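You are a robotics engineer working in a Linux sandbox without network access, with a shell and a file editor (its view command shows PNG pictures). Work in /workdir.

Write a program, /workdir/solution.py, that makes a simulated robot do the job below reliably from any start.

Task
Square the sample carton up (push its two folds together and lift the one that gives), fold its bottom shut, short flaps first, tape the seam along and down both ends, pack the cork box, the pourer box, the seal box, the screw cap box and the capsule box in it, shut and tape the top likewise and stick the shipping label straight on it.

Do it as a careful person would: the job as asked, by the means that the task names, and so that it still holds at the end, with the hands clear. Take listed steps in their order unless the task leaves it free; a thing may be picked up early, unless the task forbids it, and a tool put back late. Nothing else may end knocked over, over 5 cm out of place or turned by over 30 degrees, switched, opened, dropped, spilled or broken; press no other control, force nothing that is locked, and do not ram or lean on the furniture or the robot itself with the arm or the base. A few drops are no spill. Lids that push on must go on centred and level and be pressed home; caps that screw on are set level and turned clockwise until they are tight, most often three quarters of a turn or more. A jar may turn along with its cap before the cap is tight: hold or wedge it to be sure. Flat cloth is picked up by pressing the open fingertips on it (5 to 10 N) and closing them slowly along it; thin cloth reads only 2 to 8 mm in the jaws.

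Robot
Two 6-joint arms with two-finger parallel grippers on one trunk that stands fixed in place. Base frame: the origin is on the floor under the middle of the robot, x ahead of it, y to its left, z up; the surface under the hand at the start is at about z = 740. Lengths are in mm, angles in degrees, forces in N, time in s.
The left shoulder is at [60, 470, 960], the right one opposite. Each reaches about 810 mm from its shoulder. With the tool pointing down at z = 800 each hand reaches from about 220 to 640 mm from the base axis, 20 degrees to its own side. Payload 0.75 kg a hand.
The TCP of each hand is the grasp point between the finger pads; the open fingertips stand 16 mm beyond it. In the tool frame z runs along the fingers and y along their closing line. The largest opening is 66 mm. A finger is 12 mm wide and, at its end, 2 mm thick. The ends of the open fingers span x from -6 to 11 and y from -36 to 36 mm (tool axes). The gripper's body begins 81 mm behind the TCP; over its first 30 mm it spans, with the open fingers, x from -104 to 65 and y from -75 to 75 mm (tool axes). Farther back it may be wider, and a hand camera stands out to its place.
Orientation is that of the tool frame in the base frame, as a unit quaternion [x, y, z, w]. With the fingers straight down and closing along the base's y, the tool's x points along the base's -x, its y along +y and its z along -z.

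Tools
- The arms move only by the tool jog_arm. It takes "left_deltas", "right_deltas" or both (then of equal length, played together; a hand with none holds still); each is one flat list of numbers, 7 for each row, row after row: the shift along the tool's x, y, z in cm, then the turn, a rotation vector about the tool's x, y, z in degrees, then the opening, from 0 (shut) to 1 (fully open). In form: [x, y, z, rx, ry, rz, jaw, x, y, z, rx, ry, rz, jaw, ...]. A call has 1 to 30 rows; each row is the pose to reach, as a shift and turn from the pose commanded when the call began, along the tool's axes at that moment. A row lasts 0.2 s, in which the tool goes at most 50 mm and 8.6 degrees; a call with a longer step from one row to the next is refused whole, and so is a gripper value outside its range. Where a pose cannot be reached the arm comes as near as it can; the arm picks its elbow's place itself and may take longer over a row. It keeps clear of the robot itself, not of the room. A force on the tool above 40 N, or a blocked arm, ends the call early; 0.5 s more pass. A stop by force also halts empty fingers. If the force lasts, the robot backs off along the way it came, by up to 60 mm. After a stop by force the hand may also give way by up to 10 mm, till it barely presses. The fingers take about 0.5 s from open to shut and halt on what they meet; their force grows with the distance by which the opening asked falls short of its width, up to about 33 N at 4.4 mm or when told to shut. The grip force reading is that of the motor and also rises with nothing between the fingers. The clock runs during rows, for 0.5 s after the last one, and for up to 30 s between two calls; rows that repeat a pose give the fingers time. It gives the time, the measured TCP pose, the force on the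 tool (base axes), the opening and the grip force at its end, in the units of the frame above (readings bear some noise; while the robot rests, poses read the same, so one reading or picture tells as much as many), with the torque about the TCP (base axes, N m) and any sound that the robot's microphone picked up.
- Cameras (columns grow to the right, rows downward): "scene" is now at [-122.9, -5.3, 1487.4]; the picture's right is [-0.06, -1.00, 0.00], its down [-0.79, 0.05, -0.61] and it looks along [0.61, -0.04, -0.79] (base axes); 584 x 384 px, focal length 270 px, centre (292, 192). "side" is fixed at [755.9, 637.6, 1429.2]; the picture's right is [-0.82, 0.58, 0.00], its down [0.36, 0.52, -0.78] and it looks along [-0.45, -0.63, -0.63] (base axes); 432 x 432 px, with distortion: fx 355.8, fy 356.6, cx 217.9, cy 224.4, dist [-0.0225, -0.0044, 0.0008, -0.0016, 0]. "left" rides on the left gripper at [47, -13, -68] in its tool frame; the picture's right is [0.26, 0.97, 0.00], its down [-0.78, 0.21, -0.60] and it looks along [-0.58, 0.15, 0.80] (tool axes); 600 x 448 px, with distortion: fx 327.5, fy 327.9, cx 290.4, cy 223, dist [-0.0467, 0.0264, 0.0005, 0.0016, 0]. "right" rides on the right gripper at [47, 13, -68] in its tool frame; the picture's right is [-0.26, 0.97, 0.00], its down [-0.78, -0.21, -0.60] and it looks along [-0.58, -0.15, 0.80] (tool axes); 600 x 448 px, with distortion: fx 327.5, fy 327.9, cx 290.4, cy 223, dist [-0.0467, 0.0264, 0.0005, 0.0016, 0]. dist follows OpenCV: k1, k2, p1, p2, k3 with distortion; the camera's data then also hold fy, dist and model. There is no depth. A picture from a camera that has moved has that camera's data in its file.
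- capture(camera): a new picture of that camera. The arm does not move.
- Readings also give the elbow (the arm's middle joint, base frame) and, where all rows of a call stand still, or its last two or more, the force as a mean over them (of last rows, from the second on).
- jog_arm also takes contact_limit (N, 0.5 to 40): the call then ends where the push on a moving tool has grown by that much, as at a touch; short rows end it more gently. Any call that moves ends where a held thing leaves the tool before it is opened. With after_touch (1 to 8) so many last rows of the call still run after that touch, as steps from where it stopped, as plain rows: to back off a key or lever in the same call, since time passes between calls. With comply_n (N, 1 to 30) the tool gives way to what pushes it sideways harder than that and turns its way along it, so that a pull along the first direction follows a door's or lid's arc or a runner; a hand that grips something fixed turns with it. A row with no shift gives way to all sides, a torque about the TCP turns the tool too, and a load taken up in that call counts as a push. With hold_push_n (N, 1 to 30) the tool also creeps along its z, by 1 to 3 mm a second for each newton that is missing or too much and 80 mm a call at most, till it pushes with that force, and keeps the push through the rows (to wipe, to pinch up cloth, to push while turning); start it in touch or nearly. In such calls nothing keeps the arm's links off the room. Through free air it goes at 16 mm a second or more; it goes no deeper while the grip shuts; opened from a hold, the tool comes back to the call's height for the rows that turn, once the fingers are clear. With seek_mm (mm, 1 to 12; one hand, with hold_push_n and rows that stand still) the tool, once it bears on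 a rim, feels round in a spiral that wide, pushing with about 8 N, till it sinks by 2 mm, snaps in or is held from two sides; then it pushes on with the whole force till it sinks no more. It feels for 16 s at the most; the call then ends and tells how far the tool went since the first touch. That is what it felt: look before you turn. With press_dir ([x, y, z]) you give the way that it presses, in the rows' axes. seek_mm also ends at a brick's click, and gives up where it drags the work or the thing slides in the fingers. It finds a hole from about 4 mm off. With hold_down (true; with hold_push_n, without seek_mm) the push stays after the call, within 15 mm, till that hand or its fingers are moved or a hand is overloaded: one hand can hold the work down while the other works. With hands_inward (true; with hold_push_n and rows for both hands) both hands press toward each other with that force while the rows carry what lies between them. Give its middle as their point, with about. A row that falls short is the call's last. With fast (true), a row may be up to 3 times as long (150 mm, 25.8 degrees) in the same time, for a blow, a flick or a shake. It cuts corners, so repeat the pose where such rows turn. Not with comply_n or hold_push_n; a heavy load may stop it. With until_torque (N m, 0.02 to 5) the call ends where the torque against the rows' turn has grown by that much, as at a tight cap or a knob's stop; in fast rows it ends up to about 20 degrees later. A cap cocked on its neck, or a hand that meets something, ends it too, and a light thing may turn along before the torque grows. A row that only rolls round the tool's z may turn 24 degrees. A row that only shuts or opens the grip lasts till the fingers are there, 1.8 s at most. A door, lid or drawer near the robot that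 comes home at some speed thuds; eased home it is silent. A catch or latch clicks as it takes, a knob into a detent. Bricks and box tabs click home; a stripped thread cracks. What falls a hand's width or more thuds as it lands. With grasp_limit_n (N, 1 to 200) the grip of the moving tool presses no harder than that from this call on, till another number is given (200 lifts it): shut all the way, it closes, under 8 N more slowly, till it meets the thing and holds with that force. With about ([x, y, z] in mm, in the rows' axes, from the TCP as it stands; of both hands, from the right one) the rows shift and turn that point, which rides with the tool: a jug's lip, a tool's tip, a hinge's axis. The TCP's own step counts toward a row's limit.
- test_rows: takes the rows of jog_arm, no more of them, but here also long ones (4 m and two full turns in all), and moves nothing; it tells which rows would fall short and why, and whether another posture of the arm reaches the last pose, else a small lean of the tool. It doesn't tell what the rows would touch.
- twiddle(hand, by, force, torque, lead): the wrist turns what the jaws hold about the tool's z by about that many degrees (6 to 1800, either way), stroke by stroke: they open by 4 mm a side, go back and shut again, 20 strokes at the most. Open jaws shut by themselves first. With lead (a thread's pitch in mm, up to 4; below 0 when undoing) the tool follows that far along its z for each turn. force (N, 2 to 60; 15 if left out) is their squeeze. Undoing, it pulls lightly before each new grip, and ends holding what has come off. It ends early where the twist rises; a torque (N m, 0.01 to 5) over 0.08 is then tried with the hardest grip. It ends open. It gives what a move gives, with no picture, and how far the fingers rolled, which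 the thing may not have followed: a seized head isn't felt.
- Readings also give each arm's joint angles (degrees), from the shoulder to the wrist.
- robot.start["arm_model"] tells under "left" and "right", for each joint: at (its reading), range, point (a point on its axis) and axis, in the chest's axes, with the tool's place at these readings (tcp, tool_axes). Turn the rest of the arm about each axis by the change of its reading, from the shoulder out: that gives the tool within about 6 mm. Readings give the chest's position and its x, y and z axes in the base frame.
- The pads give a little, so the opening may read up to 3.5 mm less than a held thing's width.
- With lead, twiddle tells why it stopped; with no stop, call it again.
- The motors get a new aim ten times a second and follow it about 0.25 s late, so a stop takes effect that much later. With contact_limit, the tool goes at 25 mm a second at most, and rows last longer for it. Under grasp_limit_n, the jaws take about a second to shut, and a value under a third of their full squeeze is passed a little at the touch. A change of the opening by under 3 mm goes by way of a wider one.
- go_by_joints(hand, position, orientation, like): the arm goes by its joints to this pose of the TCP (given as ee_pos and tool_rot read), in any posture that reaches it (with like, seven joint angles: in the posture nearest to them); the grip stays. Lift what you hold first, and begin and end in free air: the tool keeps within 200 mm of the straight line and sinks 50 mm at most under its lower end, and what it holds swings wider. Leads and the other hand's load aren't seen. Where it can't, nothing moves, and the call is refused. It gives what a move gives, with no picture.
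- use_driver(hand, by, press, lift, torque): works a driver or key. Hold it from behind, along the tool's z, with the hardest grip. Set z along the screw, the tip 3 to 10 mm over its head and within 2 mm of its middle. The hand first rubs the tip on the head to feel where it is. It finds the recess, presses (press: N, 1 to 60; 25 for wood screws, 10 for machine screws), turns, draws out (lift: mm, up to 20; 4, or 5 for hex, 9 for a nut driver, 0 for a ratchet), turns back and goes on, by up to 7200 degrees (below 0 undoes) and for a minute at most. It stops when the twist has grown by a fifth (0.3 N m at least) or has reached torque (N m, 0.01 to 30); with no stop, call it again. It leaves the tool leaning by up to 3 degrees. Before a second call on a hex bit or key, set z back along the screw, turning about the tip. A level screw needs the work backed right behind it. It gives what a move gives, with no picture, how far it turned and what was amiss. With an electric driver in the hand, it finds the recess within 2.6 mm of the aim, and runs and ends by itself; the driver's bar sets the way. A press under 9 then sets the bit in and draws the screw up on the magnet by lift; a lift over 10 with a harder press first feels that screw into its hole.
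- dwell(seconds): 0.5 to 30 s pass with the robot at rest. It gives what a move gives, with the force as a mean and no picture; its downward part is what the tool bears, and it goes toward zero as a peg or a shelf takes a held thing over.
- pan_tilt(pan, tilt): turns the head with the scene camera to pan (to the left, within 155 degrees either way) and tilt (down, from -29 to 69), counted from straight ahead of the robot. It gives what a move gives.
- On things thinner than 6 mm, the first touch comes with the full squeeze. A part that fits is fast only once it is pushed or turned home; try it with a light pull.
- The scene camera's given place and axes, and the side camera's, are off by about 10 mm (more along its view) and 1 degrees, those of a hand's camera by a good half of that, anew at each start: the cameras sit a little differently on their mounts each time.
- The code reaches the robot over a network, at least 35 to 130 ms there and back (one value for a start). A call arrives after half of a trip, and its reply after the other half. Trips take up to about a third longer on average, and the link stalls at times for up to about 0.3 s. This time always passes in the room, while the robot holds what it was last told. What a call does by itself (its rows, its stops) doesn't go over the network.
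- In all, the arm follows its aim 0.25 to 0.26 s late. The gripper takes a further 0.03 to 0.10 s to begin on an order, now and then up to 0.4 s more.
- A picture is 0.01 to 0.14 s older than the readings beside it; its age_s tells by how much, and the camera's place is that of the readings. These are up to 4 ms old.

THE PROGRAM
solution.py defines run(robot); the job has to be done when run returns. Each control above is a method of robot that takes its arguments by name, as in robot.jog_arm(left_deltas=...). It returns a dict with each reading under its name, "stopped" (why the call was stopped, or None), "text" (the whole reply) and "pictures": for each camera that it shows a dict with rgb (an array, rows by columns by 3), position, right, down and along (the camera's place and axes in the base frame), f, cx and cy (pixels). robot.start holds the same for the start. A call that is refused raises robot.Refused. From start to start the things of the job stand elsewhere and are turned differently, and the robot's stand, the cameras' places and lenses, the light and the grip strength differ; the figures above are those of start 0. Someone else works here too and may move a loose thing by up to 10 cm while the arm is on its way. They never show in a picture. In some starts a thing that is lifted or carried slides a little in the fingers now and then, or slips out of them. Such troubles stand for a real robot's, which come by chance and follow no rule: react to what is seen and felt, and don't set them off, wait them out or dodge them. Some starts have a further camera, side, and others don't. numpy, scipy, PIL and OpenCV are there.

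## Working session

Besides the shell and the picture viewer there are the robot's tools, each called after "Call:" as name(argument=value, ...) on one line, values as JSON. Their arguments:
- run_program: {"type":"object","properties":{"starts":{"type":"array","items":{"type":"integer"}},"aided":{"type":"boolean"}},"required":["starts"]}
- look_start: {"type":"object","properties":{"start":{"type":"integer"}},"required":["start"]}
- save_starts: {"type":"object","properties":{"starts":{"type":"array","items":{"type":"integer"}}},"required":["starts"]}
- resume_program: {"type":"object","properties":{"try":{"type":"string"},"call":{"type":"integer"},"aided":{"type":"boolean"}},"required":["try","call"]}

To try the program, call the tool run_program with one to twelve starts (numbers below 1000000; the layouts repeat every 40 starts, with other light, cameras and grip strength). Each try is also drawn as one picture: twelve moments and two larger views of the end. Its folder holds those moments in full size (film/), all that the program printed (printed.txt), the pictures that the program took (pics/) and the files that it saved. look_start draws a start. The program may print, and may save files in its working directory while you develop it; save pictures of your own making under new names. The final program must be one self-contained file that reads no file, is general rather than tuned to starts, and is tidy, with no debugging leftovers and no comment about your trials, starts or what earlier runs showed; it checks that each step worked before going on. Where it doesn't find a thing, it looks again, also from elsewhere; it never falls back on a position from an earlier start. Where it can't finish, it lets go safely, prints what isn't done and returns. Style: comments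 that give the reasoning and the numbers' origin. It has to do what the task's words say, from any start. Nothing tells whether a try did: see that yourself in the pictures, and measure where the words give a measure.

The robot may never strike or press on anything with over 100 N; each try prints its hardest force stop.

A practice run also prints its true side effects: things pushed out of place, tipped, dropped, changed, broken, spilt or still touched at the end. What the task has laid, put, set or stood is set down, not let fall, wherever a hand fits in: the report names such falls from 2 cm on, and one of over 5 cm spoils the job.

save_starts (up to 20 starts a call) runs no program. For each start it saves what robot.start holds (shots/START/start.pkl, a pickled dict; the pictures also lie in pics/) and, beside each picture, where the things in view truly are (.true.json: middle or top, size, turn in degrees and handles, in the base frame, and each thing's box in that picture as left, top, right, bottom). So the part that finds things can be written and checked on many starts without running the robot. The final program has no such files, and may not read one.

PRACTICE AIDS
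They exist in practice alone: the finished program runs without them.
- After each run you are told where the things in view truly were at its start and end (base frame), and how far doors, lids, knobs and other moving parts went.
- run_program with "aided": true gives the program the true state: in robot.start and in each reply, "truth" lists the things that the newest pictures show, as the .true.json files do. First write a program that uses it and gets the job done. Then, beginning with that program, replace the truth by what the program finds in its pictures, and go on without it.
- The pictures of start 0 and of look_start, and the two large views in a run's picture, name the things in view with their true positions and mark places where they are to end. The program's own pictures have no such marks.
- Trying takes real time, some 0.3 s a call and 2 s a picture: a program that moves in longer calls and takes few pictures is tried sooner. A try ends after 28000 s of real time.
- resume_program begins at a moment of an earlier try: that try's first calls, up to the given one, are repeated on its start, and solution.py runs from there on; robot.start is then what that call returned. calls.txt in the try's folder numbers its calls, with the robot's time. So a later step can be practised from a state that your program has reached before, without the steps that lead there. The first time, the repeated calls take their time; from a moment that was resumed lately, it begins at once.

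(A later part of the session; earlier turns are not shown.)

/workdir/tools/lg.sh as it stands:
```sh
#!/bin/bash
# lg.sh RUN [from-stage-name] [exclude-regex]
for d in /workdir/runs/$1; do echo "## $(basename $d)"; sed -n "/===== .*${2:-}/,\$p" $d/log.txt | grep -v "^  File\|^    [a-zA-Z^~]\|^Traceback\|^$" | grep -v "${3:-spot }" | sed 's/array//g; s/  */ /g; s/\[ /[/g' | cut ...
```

```bash
cd /workdir && cat src/pack.py; tools/lg.sh 090_start110 "2 square" "spot \|force {\| true " | head -50
```

```text
from carry import *
from functools import cache

# ---- The small boxes ----

# The boxes stand on the short bottom flaps.
FLOOR = CARD + 3.5
BOX_WEIGHT = 1.0
# The jaws' rail is 152 mm wide and the carton 170, so the hand can only work near the seam's line: the boxes go lengthwise,
# two of them on others (78 and 76 mm high, under the 94 of the walls), and the hand rolls to set them off the middle.
# A slot: u of the box's middle; v of the edge that lands first; the side toward which the box lies from that edge; what it
# stands on; and the hand's tilt that mostly suits.
Slot = namedtuple("Slot", "u v side under tilt")
SLOTS = {"cork": Slot(55, -25, 1, None, 30), "pourer": Slot(55, -24, 1, "cork", 30), "seal": Slot(-48, 30, 1, None, 0),
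         "screw cap": Slot(-50, -6, -1, None, 0), "capsule": Slot(-49, -7, -1, "screw cap", 0)}
# end: which way round; tilt along the box and lean across it; slack: how much wider than the box the jaws open.
Grip = namedtuple("Grip", "end tilt lean slack", defaults=(0, 17))

def grips(tilts, leans=(0,)):
    return [Grip(end, tilt, lean, slack) for lean in leans for slack in ((17, 10) if lean == 0 else (20,)) for tilt in tilts for end in (0, 1)]

ANY_GRIP = grips((0, 15, -15, 30, -30, 42, -42, 52, -52), (0, 12, -12, 22, -22))

def grip_on_box(name, tilt, lean=0):
    """The TCP in the box's frame: across its width, 5 mm under its top, which leaves the most of the fingers' length free."""
    return pose([0, 0, BOXES[name][2] / 2 - 5 - abs(lean) / 4], rx(np.radians(lean)) @ aimed(0, 90 - tilt))

def jaw_for(name, slack):
    return min(1.0, (BOXES[name][1] + slack) / 66)

def pick_way(name, x, grip):
    T = on_table(x, BOXES[name][2] / 2) @ pose([0, 0, 0], yawed(180 * grip.end)) @ grip_on_box(name, grip.tilt, grip.lean)
    return [shifted(T, 55 * UP), shifted(T, 20 * UP), T]

def in_slot(C, name, roll, reverse):
    slot, (_, width, height) = SLOTS[name], BOXES[name]
    edge = C.T @ pose([slot.u, slot.v, FLOOR + (BOXES[slot.under][2] if slot.under else 0) - C.rim], rx(np.radians(slot.side * roll)))
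    return edge @ pose([0, slot.side * width / 2, height / 2], yawed(180 * reverse))

def slot_way(C, name, tilt, roll, reverse, lean):
    """From 3 mm over the slot up to above the flaps. On the way the hand leans toward its own end, which spares reach."""
    T = shifted(in_slot(C, name, roll, reverse) @ grip_on_box(name, tilt), 3 * UP)
    rise = TABLE + UPRIGHT + FLAP + 55 + lean / 2 - T[2, 3]
    leans = -lean * np.array([0, 0, 0, 0, 0.15, 0.35, 0.55, 0.8, 1])
    return [shifted(swung(T, T[:3, 3], C.v, a), z * UP - 1.6 * a * C.u) for z, a in zip(np.linspace(0, rise, 9), leans)]

class OutOfReach(Exception):
    """None of the grips asked for will do."""

class Packer(Carrier):
    def __init__(self, robot):
        super().__init__(robot)
        self.holding = {}  # hand -> the box in it and the way by which it was taken

    def slot_plan(self, name, C):
        """The reserve, the hand's tilt and its way into the box's slot. The walls are taken thick, so no point slips through them."""
        walls = [(C.hinge(k) @ pose([0, -25, FLAP - 100]), [LENGTH + 100, 50, 200]) for k in range(4)]
        room = Blocks(FIXED + walls + [(in_slot(C, n, 0, 0), BOXES[n]) for n in list(BOXES)[:list(BOXES).index(name)]])
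        hand, best = hand_points(BOXES[name][1] + 8), (-2, None, None)
        for tilt, reverse, lean, roll in product((0, 8, 26, 33, 40, -8), (0, 1), (0, 12, 24, 36), range(0, 33, 3)):
            way = slot_way(C, name, tilt, roll, reverse, lean)
            value = self.rate("left", way, hand, room, best[0] + 0.4)
            if value > best[0] + 0.4:
                box = skin([(inv(grip_on_box(name, tilt)), BOXES[name])], 35)
                value = min(value, *(room.distance(apply(T, box)) for T in way[1:]))
            if value > best[0] + 0.4:
                best = (value, tilt, way)
        return best

    def best_grip(self, h, name, x, options, room, enough=6):
        return best_of(options, lambda grip, floor: self.rate(h, pick_way(name, x, grip), hand_points(66 * jaw_for(name, grip.slack)), room, floor), enough)

    def check_hold(self, h, name):
        """The pads give by about 2 mm."""
        if abs(self.opening(h) - (BOXES[name][1] - 2)) > 5:
            raise Stuck(f"the {name} box is not in the jaws")

    def pick(self, h, name, options):
        """Take the box with one of these grips and return that; None if the box lies where none will do."""
        chosen = [None]

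        def plan():
            value, chosen[0] = self.best_grip(h, name, self.where[name], options, self.room([name]))
            self.note("pick " + name, chosen[0], value)
            if value < -1:
                raise OutOfReach
            jaws[h] = jaw_for(name, chosen[0].slack)
            return {h: pick_way(name, self.where[name], chosen[0])}

        try:
            jaws = {}
            way = self.approach(plan, jaws, lambda: on_table(self.where[name]), lambda views: self.follow(name, h, views))[h]
        except OutOfReach:
            return None
        self.lead(f"the way to the {name} box", **{h: way}, step=14)
        self.grip(**{h: 0.0}, hold=4)
        self.check_hold(h, name)
        self.held[h], self.load[h] = skin([(inv(grip_on_box(name, chosen[0].tilt)), BOXES[name])], 30), (BOX_WEIGHT, np.zeros(3))
        self.holding[h] = name, way
        del self.things[name]
        self.lead(f"the {name} box", **{h: way[0]}, step=20)
        return chosen[0]

    def release(self, h, name, way):
        """Lower the box along the way (given from its end), let go and come back."""
        self.go(h, way[-1])
        self.settle(h, tol=1.5)
        self.check_hold(h, name)
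        self.watch("over")
        self.move(**{h: way[-2::-1]}, step=22)
        self.watch("down")
        self.held[h], self.load[h] = np.zeros((0, 3)), None
        del self.holding[h]
        self.grip(**{h: jaw_for(name, 8)}, hold=2)
        self.lead(f"the {name} box", **{h: way[1:]}, step=30)

    def in_carton(self, name, view):
        """Whether the box's colour shows inside the carton's mouth."""
        P = apply(self.carton.T, corners(range(-115, 116, 5), range(-80, 81, 5), [0]))
        return np.isin(view.kinds_at(P), [KINDS.index(kind) for kind in BOX_COLOURS[name]]).sum() > 12

    def pack(self, name):
        """The hand has to hold the box at about the tilt that its slot needs; where it cannot, the box is first set aside."""
        for _ in range(4):
            _, tilt, way = self.slot_plan(name, self.carton)
            if not way:
                raise Stuck(f"the left hand cannot reach the {name} box's place")
            grip = self.pick("left", name, grips([tilt + off for off in (0, -6, 6, -12, 12)]))
            if grip:
                break
            self.stage(name)
        else:
            raise Stuck(f"the {name} box cannot be taken")
        C, dip = self.carton, BOXES[name][0] / 2 * sind(abs(grip.tilt - tilt))
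        # The scene camera alone is less exact than what is known, but it tells if the carton has been moved.
        if (self.spot_carton([self.view("scene")]) or 0) < 10:
            self.place(C)
        self.release("left", name, [shifted(self.carton.T @ inv(C.T) @ T, dip * UP) for T in way])
        if any(self.in_carton(name, view) for view in self.glance("left")):
            del self.where[name]
        else:
            self.retrieve(name)
        if name in self.where:
            raise Stuck(f"the {name} box has fallen beside the carton")

    def retrieve(self, name):
        """Look for a box that has left the hand: in the carton, and then on the table."""
        if self.carton and self.carton.rim == UPRIGHT and self.in_carton(name, self.peek("left", self.carton.at(0, 0, 0), faces=[0.55 * UP])):
            del self.where[name]
        else:
            self.seek(name, "left")

    def tow(self, name):
        """Where neither hand can grip a box, the shut fingertips press on it and draw it to where one can."""
        x, room, height = self.where[name], self.room([name]), BOXES[name][2]
        others = Blocks([block for other, blocks in self.things.items() if other != name for block in blocks])

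        def way(h, by, azimuth, pitch, roll):
            R, top = aimed(heading(np.r_[x[:2], 0] - SHOULDER[h]) + azimuth, pitch, roll), np.r_[self.where[name][:2] - 8 * unit(by), TABLE + height + 3]
            return [tip_at(top + [*(f * by), z], R) for f, z in ((0, 40), (0, 0), (0.5, 0), (1, 0), (1, 40))]

        def rate(option, floor):
            h, by = option[:2]
            outlines = [skin(bulk(name, x + [*(f * by), 0]), 25) for f in (0.3, 0.65, 1)]
            checks = [lambda: self.rate(h, way(*option), hand_points(0, 20), room, floor), lambda: reserves(tuple(by))]
            return least(min(min(map(others.distance, outlines)), self.inside_table(outlines[-1])), floor, checks)

        reserves = cache(lambda by: max(self.best_grip(h, name, x + [*by, 0], ANY_GRIP, room, 8)[0] for h in HANDS))
        options = [(h, far * yawed(a)[:2, 0], azimuth, pitch, roll) for far in (50, 90) for a in range(0, 360, 30) for h in HANDS
                   for pitch, azimuth, roll in product((55, 38), (0, -25, 25), (0, 180))]
        h, by, *style = self.choose(f"draw the {name} box nearer", options, rate, 8)
        self.park(OTHER[h])
        stops = self.approach(lambda: {h: way(h, by, *style)}, {h: 0.0}, lambda: on_table([*self.where[name][:2], 0]), lambda views: self.follow(name, h, views))[h]
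        # The pads grip the box better than the box grips the table: 4 N down makes about 2 N of drag.
        pull = np.r_[2 * unit(by), -4]
        self.lead(f"the {name} box", **{h: [stops[1], Stop(push=-4 * UP), Stop(push=pull), *stops[2:4], Stop(push=FREE), stops[4]]}, step=10)
        self.put(name, self.where[name] + [*by, 0])
        self.follow(name, h, self.glance(h))

    def free_spot(self, h, name, tilt):
        """Where this hand can set the box down, held at this tilt, so that the left hand can take it from there as it needs to.
        The left hand's spots are final, so they also lie off the ways of the carton and the hands."""
        room, final = self.room([name]), h == "left"
        later = self.room([name, "flat carton"], carton=self.packing.blocks()) if final else room
        taken = Blocks([block for other, blocks in self.things.items() if other != name for block in blocks])
        next_grips = grips([SLOTS[name].tilt] if final else [0, 20, -20])[:6 - 4 * final]

        def rate(option, floor):
            x, own = option[0], bulk(name, option[0])
            outline = skin(own, 25)
            value = min(taken.distance(outline) - 12, self.inside_table(outline), Blocks(own).distance(self.keep_out) - 6 if final else 99)
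            if value > max(floor, 0):
                value = min(value, self.best_grip(h, name, x, [option[1]], room)[0])
            if value > max(floor, 0):
                value = min(value, self.best_grip("left", name, x, next_grips, later, 10)[0])
            return value

        spots = sorted(product(range(200, 620, 20), range(100, 460, 20) if final else range(-100, 140, 20)),
                       key=lambda p: np.hypot(p[0] - 400, 1.5 * (p[1] - 400)) * final - p[1] * (not final))
        spots = [p for p in spots if min(taken.distance(np.array([[*p, TABLE + 10]])) - 33, self.inside_table(np.array(p)) - 21) > 0]
        return self.choose(f"set the {name} box aside", (((*p, yaw), Grip(0, tilt, 0, 8)) for p in spots for yaw in range(0, 360, 30)), rate, 9)

    def stage(self, name):
        """Set a box aside; where the left hand can't get it, the right one first hands it over by way of the table."""
        for _ in range(5):
            room = self.room([name])
            values = {h: self.best_grip(h, name, self.where[name], ANY_GRIP, room)[0] for h in HANDS}
            h = "left" if values["left"] >= min(2, values["right"]) else "right"
            if values[h] < 0:
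                self.tow(name)
                continue
            self.park(OTHER[h])
            grip = self.pick(h, name, ANY_GRIP)
            if grip:
                x, down = self.free_spot(h, name, grip.tilt)
                self.release(h, name, [shifted(T, (2.5 + abs(grip.lean) / 4) * UP) for T in pick_way(name, x, down)[::-1]])
                self.put(name, x)
                self.follow(name, h, self.glance(h))
                if h == "left":
                    return
                self.park(h)
        raise Stuck(f"the {name} box cannot be moved")

    def awkward(self, name):
        """Whether the box lies where the carton or the hands have to go, or where the left hand won't get it for packing."""
        later = self.room(["flat carton", *BOXES], carton=self.packing.blocks())
        return Blocks(self.things[name]).distance(self.keep_out) < 6 or self.best_grip("left", name, self.where[name], ANY_GRIP, later, 3)[0] < 3

    def clear(self):
        """Set aside the boxes that lie awkwardly, the easiest to take first."""
        for _ in range(10):
            names = [name for name in BOXES if name in self.where and self.awkward(name)]
            if not names:
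                return
            self.stage(max(names, key=lambda name: min(6, self.best_grip("left", name, self.where[name], ANY_GRIP, self.room([name]))[0]) + self.where[name][1] / 1e3))
        raise Stuck("there is no room for the boxes")
## 090_start110
58 ===== 2 square t 140.5 cpu 18
58 v23 square the carton [340. -200. -90.] 9.0
58 v23 pick screw cap Grip(end=0, tilt=0, lean=0, slack=17) 12.0
64 v25 set the screw cap box aside ((400, 360, 0), Grip(end=0, tilt=0, lean=0, slack=8)) 12.0
67 watch over lF[0,0,-1][0,0,1] rF[2,0,-3][-2,-1,6] no truth
69 watch down lF[1,-1,-3][0,0,2] rF[2,0,-3][-2,-1,6] no truth
73 v29 pick capsule Grip(end=0, tilt=0, lean=0, slack=17) 6.0
79 v31 set the capsule box aside ((280, 360, 0), Grip(end=0, tilt=0, lean=0, slack=8)) 14.3
82 watch over lF[0,0,-1][0,0,1] rF[2,0,-3][-2,-1,6] no truth
84 watch down lF[1,-1,-4][0,0,1] rF[2,0,-3][-2,-1,6] no truth
88 v35 pick pourer Grip(end=0, tilt=0, lean=0, slack=17) 16.0
94 v37 set the pourer box aside ((520, 340, 90), Grip(end=0, tilt=0, lean=0, slack=8)) 13.6
97 watch over lF[0,0,-1][0,0,1] rF[2,0,-3][-2,-1,5] no truth
99 watch down lF[1,0,-1][-1,1,1] rF[2,0,-3][-2,-1,5] no truth
103 v41 pick seal Grip(end=0, tilt=-15, lean=0, slack=17) 2.4
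110 v43 set the seal box aside ((400, 280, 0), Grip(end=0, tilt=-15, lean=0, slack=8)) 9.1
115 watch over lF[0,0,1][-1,-1,-1] rF[2,0,-3][-2,-1,5] c[345, -251, 735] yaw -90.0 tilt 90.0 th 2.0 [0, 0, 0, 0]
117 watch down lF[-1,0,-3][4,-2,5] rF[2,0,-3][-2,-1,5] c[345, -251, 735] yaw -90.0 tilt 90.0 th 2.0 [0, 0, 0, 0]
121 v47 draw the cork box nearer ('right', ([90., 0.]), 25, 55, 0) 0.6
129 REPLY None ["right hand out of reach, approached as far as the arm can: row 7 (row 7: the arm would meet the robot's body; short by 12.0 mm and 1.0 degrees)"]
131 v51 draw the cork box nearer ('right', ([43.3, 25. ]), 25, 55, 0) 0.6
138 REPLY None ["right hand out of reach, approached as far as the arm can: row 5 (row 5: the arm would meet the robot's body; short by 7.0 mm and 0.0 degrees)"]
140 v55 draw the cork box nearer ('right', ([77.94, 45. ]), 25, 55, 0) 0.6
146 REPLY None ["right hand out of reach, approached as far as the arm can: row 5 (row 5: the arm would meet the robot's body; short by 11.0 mm and 0.0 degrees)"]
148 v59 draw the cork box nearer ('right', ([77.94, -45. ]), 25, 55, 0) 0.6
155 REPLY None ["right hand out of reach, approached as far as the arm can: row 4 (row 4: the arm would meet the robot's body; short by 9.0 mm and 0.0 degrees)"]
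163 v67 draw the cork box nearer ('right', ([45. , 77.94]), 25, 55, 0) 0.6
170 REPLY None ["right hand out of reach, approached as far as the arm can: row 5 (row 5: the arm would meet the robot's body; short by 5.0 mm and 0.0 degrees)"]
172 v71 trouble the cork box cannot be moved None
178 v72 square the carton [340. -160. -90.] 9.9
178 v72 draw the cork box nearer ('right', ([45. , -77.94]), 25, 55, 0) 0.6
184 REPLY None ["right hand out of reach, approached as far as the arm can: row 6 (row 6: the arm would meet the robot's body; short by 9.0 mm and 1.0 degrees)"]
186 v76 draw the cork box nearer ('right', ([43.3, -25. ]), 25, 55, 0) 0.6
193 REPLY None ["right hand out of reach, approached as far as the arm can: row 5 (row 5: the arm would meet the robot's body; short by 8.0 mm and 0.0 degrees)"]
195 v80 draw the cork box nearer ('right', ([45. , 77.94]), 25, 55, 0) 0.6
201 REPLY None ["right hand out of reach, approached as far as the arm can: row 6 (row 6: the arm would meet the robot's body; short by 9.0 mm and 1.0 degrees)"]
203 v84 draw the cork box nearer ('right', ([45. , 77.94]), 25, 55, 0) 0.6
209 REPLY None ["right hand out of reach, approached as far as the arm can: row 5 (row 5: the arm would meet the robot's body; short by 3.0 mm and 0.0 degrees)"]
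211 v88 draw the cork box nearer ('right', ([45. , -77.94]), 25, 55, 0) 0.6
218 REPLY None ["right hand out of reach, approached as far as the arm can: row 4 (row 4: the arm would meet the robot's body; short by 5.0 mm and 0.0 degrees)"]
220 v92 trouble the cork box cannot be moved None
226 v93 square the carton [340. -160. -90.] 10.1
226 v93 draw the cork box nearer ('right', ([45. , -77.94]), 25, 55, 0) -0.2
233 REPLY None ["right hand out of reach, approached as far as the arm can: row 4 (row 4: the arm would meet the robot's body; short by 7.0 mm and 0.0 degrees)"]
235 v97 draw the cork box nearer ('right', ([45. , -77.94]), 25, 55, 0) 0.6
242 REPLY None ["right hand out of reach, approached as far as the arm can: row 5 (row 5: the arm would meet the robot's body; short by 8.0 mm and 0.0 degrees)"]
244 v101 draw the cork box nearer ('right', ([45. , 77.94]), 25, 55, 0) 0.6
251 REPLY None ["right hand out of reach, approached as far as the arm can: row 5 (row 5: the arm would meet the robot's body; short by 3.0 mm and 0.0 degrees)"]
253 v105 draw the cork box nearer ('right', ([45. , -77.94]), 25, 55, 0) 0.6
```

```bash
cd /workdir && wc -l src/*.py && cat dev/stub.py
```

```text
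   171 src/arms.py
   107 src/body.py
   125 src/carry.py
   189 src/flaps.py
   205 src/handle.py
   232 src/job.py
   137 src/kin.py
    84 src/label.py
   256 src/look.py
   236 src/pack.py
   148 src/plan.py
    63 src/shapes.py
   217 src/sight.py
   222 src/square.py
  2392 total
import sys; sys.path.insert(0,'/workdir/dev')
from dbg4 import *
def run(robot): stages(robot,watching=('all',))
```

```bash
cd /workdir && cat src/handle.py
```

```text
from flaps import *

# ---- Taping ----

def grip_on_gun(slant, at=-202, deep=7):
    """The TCP in the gun's frame: across the handle, `at` along it, the fingers at this slant to it."""
    return pose([at, -34, deep], ry(np.radians(90 - slant)))

def rocked(grip, rock):
    """The same once the gun has rocked by that angle about the fingers' axis."""
    return grip @ pose([0, 0, 0], yawed(-rock))

# The gun is too heavy in front for the jaws alone. It is taken with the fingers slanting forward; lifted, it tips in them until
# the handle's end lies against the hand camera's bracket, 15 degrees further, and there it sits firmly.
HUNG = np.array([35.5, -202, 7])
GUN_TAKEN, GUN_HUNG, GUN_WEIGHT, GUN_MIDDLE = grip_on_gun(50), grip_on_gun(*HUNG), 3.0, np.array([-141, -52, 0])
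# The roll, and the roller with the tape that runs to it.
GUN_PARTS = [Part((*CARDBOARD, "red", "yellow"), drum(-103, -61, 53.5, -24.5, 24.5)),
             Part(CARDBOARD, np.vstack([drum(0, 0, ROLLER, -24, 24), corners((-62, -60), (-30, -28), (-24, 24))]))]

def gun_over(C, u, z, lean, v=0):
    """The gun with its roller at (u, v, z) of the carton, on its way toward -u; lean 0 is nose down, above 0 the handle trails."""
    a, b = -cosd(lean) * UP - sind(lean) * C.u, sind(lean) * UP - cosd(lean) * C.u
    return pose(C.at(u, v, z), np.column_stack([a, b, np.cross(a, b)]))

# face: the outward normal (u, v, z) of the face that the roller is on or near; stops: (u, z, lean, share of the full push).
Stage = namedtuple("Stage", "name face stops")
FAR_END, TOP, NEAR_END = np.array([1, 0, 0]), np.array([0, 0, 1]), np.array([-1, 0, 0])
# The tape takes from about 4.5 N on. On an end wall that push rocks the gun by some 8 degrees; on top the roller
# drags with about 1.5 N.
PUSH, ROCK, DRAG = 6.5, 8.0, 1.5

def tape_way():
    """One strip: up the far end wall, along the seam, down the near wall, where tipping the gun back and pulling cuts it.

    On the walls the gun leans as far as the arm allows, and on top so that the push passes through the grip. On a face the
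    roller's middle is 14 mm from the card's. It catches on the carton's edges, so it goes round them through the air."""
    return [Stage("near", FAR_END, [(150, -60, 45, 0)]),
            Stage("near", FAR_END, [(143, -60, 45, 0)]),
            Stage("touch", FAR_END, [(136, -60, 45, 0), (136, -60, 45, 1)]),
            *(Stage("roll", FAR_END, [(136, z, 45, 1)]) for z in (-38, -12)),
            Stage("over", FAR_END, [(136, 2, 45, 0.9), (134, 18, 37, 0.4), (118, 27, 18, 0), (98, 27, -6, 0)]),
            Stage("near", TOP, [(94, 19, -10, 0)]),
            Stage("roll", TOP, [(92, 14, -10, 0), (90, 14, -10, 1), (65, 14, -10, 1)]),
            *(Stage("roll", TOP, [(u, 14, -10, 1)]) for u in (20, -25, -72, -113)),
            Stage("round", NEAR_END, [(-117, 14, -14, 0), (-126, 22, -32, 0), (-144, 10, -50, 0), (-149, -14, -58, 0)]),
            Stage("near", NEAR_END, [(-142, -18, -58, 0)]),
            Stage("touch", NEAR_END, [(-136, -18, -58, 0), (-136, -18, -58, 1)]),
            *(Stage("roll", NEAR_END, [(-136, z, -58, 1)]) for z in (-45, -72)),
            Stage("cut", NEAR_END, [(-139, -72, -58, 0), (-148, -70, -38, 0), (-200, -60, -33, 0), (-230, -30, -28, 0)])]

def steadying(C, u, azimuth, pitch, roll):
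    """The left fingertips on a long flap, far enough from the seam for the gun (29 mm to either side) to pass."""
    return tip_at(C.at(u, 62, CARD / 2), aimed(C.yaw + azimuth, pitch, roll))

class Taper(Folder):
    def gun_way(self, x, pivot, heights):
        """The hand at these heights over its grip on the lying gun. Where the gun points straight away from the shoulder, the
        forearm would have to roll past its stop; then the hand comes a little askew, and the gun turns about the pivot."""
        G = gun_frame(x)
        way = lambda askew: [shifted(swung(G @ GUN_TAKEN, apply(G, pivot), UP, askew), z * UP) for z in heights]
        rate = lambda askew, floor: min(margin(ik("right", T) - self.offset["right"]) for T in way(askew)) if self.ease("right", way(askew)) > -40 else -50
        return way(self.choose("reach the tape gun", (0, 4, -4, 8, -8, 12, -12), rate, 4))

    def take_gun(self):
        """Hold it lightly at first, so that it tips into its seat as it rises, and only then with full force."""
        h, frame = "right", lambda: gun_frame(self.where["gun"])
        if "gun" not in self.things:
            self.seek("gun", h)
        plan = lambda: {h: self.gun_way(self.where["gun"], GUN_TAKEN[:3, 3], (60, 0, 110))}
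        self.approach(plan, {h: 0.8}, frame, lambda views: self.follow("gun", h, views))
        way = plan()[h]
        self.go(h, way[0])
        self.lead("the way to the gun", right=way[:2], step=12)
        self.grip(right=0.0, hold=5, opts=dict(grasp_limit_n=13))
        del self.things["gun"]
        self.hang_gun(HUNG)
        self.lead("the gun", right=way[2], step=10)
        self.grip(right=0.0, hold=3, opts=dict(grasp_limit_n=200))
        self.check_gun()

    def check_gun(self):
        """The handle is 22 mm thick, and pries the jaws a little wider under load."""
        if not 17 < self.opening("right") < 30:
            raise Stuck("the tape gun is not in the jaws")

    def sight_gun(self, slide):
        """The tape has to lie within about 10 mm of the seam, and the gun may slide in the jaws (by about `slide` mm). The left
        camera looks along the seam at the roller and the roll, which tells how it sits. Returns whether they were seen."""
        view, T = self.view("left").behind([apply(B, cuboid(np.add(size, 3))) for B, size in self.carton.blocks()]), self.tcp("right")
        shape = lambda x: moved(T @ inv(rocked(grip_on_gun(*x[:3]), x[3])), GUN_PARTS)
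        fit = refine([view], shape, [*self.hung, 0], np.array([4, slide, 3, 3.0]), (30, 12, 4, 2))
        self.note("gun in hand", fit.x.round(1), fit.support * 100)
        if fit.support > 0.35:
            self.hang_gun(fit.x[:3])
        return fit.support > 0.35

    def put_gun_back(self):
        """The way of taking it, backward: its nose lands first and the table takes the weight over."""
        h, T = "right", self.gun_way(self.gun_home, GUN_MIDDLE, (0, 60, 100))[0]
        self.check_gun()
        if self.push[h].any() or self.clearance(h, self.goal[h], self.shape(h), self.room()) < 10:
            self.move(right=[Stop(push=FREE), shifted(self.want(h), 15 * np.sign((self.want(h)[:3, 3] - self.carton.T[:3, 3]) @ self.carton.u) * self.carton.u + 70 * UP)], step=10)
        self.go(h, shifted(T, 100 * UP), pace=0.8)
        self.lead("the table", right=shifted(T, 45 * UP), step=14)
        self.load[h] = (GUN_WEIGHT / 2, self.load[h][1])
        self.move(right=shifted(T, UP), step=8, hold=1)
        self.held[h], self.load[h], self.point[h] = np.zeros((0, 3)), None, FINGERTIP
        self.grip(right=0.7)
        self.lead("the gun", right=shifted(T, 60 * UP), step=15)
        G = T @ inv(GUN_TAKEN)
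        self.put("gun", [*G[:2, 3], heading(G[:3, 0])])
        self.follow("gun", h, self.glance(h))

    def hang_gun(self, x):
        """From now on the right hand's pushes act at the roller."""
        self.hung, g = x, grip_on_gun(*x)
        self.gun, self.held["right"] = g, apply(inv(g), skin(GUN, 30))
        self.load["right"], self.point["right"] = (GUN_WEIGHT, apply(inv(g), [-110, -50, 0])), inv(g)[:3, 3]

    def pried(self):
        return self.opening("right") - self.handle_width

    def roll(self, face, stops):
        """Lead the roller through these stops; returns its lag behind the last, in the carton's axes. The pads are narrow, so
        on a wall the push rocks the gun about the fingers' axis, and the wrist rolls against that. The jaws tell by how much:
        4 degrees within the pads' give, and 2.9 more for each mm that they are pried apart. Its slant grows by a fifth of that."""
        C, R, (u, z, _, share) = self.carton, self.carton.T[:3, :3], stops[-1]
        hold = lambda share: rocked(grip_on_gun(*self.hung + [abs(face[0]) * share * self.rock / 5, 0, 0]), -face[0] * share * self.rock)
        push, v = -R @ (PUSH * face + [DRAG * face[2], 0, 0]), self.lanes[face[0]]
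        self.lead("the tape", step=8, deg=5, right=[Stop(shifted(gun_over(C, *stop[:3], v), R @ self.bias) @ hold(stop[3]), stop[3] * push) for stop in stops],
                  left=[Stop(push=0.5 * PUSH * max(face[0], 0) * stop[3] * C.u - 10 * UP) for stop in stops])
        self.rock = np.clip(4 + 2.9 * self.pried(), 5, 17) if share * face[0] else ROCK
        if u > -30 and z > 0:
            self.sight_gun(0.3)
        return [u, v, z] - apply(inv(C.T), (self.tcp("right") @ inv(hold(share)))[:3, 3])

    def run_stage(self, stage):
        """The loaded arm strays by a centimetre or more, so most of each stage's error goes into the next one's aim (`bias`).
        Toward the card it is the other way round: the push is as planned when the aim lies where the roller really is.
        A pressed roller is brought only slowly toward +v, since that drags the handle off the bracket."""
        stops, pressed = stage.stops, stage.stops[-1][3]
        held = np.abs(stage.face) * pressed
        for _ in range(4):
            lag = self.roll(stage.face, stops)
            self.watch(f"{stage.name} {stops[-1][0]} {stops[-1][1]} lag {lag.round()} bias {self.bias.round()}")
            slack, stops = (lag + self.bias) * held, stops[-1:]
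            if stage.name == "over" and (self.pried() > 1.4 or lag[0] < -9):
                # It is still held at the carton's edge and has to go higher.
                self.bias = self.bias + [-5, 0, 10]
                continue
            if np.linalg.norm(lag) > 30 and stage.name != "cut":
                break
            self.bias = self.bias + np.minimum(0.8 * lag, [30, 3 if pressed else 30, 30]) * (1 - held) - np.clip(slack, -8, 8)
            if stage.name != "touch" or np.linalg.norm(slack) < 3.5 or self.pried() > 3.5:
                return
        if stage.name != "touch":
            raise Stuck("the tape gun's roller is caught")

    def steady(self):
        """Once the tape holds the flaps, the left hand makes way for the gun and keeps the carton down from the side."""
        C, h = self.carton, "left"
        self.lead("the flap", left=[Stop(push=FREE), Stop(shifted(self.want(h), 25 * UP), jaw=0.0)], step=14)
        way = lambda o: [shifted(steadying(C, *o), z * UP) for z in (25, 3)]
        options = sorted(((-70, az, pitch, roll) for az in (-60, -50, -70) for pitch in (35, 45) for roll in (0, 180)),
                         key=lambda o: gap(way(o)[0], self.want(h))[1] > 120)
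        above, on = way(self.choose("steady the carton", options, lambda o, floor: self.ease(h, way(o))))
        self.go(h, above)
        self.lead("the flap", left=[on, Stop(push=-10 * UP)], step=12)

    def tape(self, aside=0):
        """The gun can only slip in its seat toward -v, and on the walls no camera sees that; so there it aims a little toward +v."""
        self.lanes = {1: 3 + aside, 0: 0, -1: 6 + aside}
        self.go("right", gun_over(self.carton, 125, 45, 20) @ self.gun, pace=0.8)
        if not self.sight_gun(6):
            raise Stuck("the tape gun hangs askew")
        self.lead("the tape gun", right=[gun_over(self.carton, *stop) @ self.gun for stop in ((165, 20, 35), (165, -45, 45))], step=20)
        self.bias, self.rock, self.handle_width = np.zeros(3), ROCK, self.opening("right")
        for stage in tape_way():
            if stage.stops[0][0] == -72:
                self.steady()
            self.run_stage(stage)

    def bare_stretches(self):
        """Look at the seam and both end walls; returns the names of those that show bare card where the tape belongs. The
        tape is 0.1 to 0.25 redder (log red/green) than the card beside it. On an end wall it must reach 40 mm down."""
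        C, across = self.carton, np.r_[-8:9:4, -62:-44:4, 46:63:4]
        self.grip(left=1.0, right=1.0, hold=0)
        views = [self.peek(h, C.at(90 * SIDE[h], 0, -20), (250, 400), (SIDE[h] * C.u, UP)) for h in HANDS] + [self.view("scene")]
        self.follow_carton(views, SPRUNG)
        C, bare = self.carton, []
        faces = {"seam": (UP, [(u, CARD / 2) for u in range(-110, 111, 10)]),
                 **{h + " end": (SIDE[h] * C.u, [(SIDE[h] * (LENGTH + CARD) / 2, z) for z in range(-12, -70, -7)]) for h in HANDS}}
        for name, (normal, stations) in faces.items():
            P, excess = np.array([[C.at(u, v, z) for v in across] for u, z in stations]), np.full(len(stations), -1.0)
            for view in views:
                col, row, inside = view.pixels(P)
                seen, redness = inside & (view.kind[row, col] > 0), view.redness[row, col]
                if unit(view.T[:3, 3] - P.mean((0, 1))) @ normal > 0.25:
                    for k in np.flatnonzero(seen[:, :5].all(1) & (seen[:, 5:].sum(1) > 4)):
                        excess[k] = max(excess[k], np.median(redness[k, :5]) - np.median(redness[k, 5:][seen[k, 5:]]))
            self.note("tape " + name, (100 * excess).astype(int).tolist(), None)
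            if np.count_nonzero(np.abs(excess[:5 if "end" in name else None]) < 0.04) > 1:
                bare.append(name)
        return bare
```

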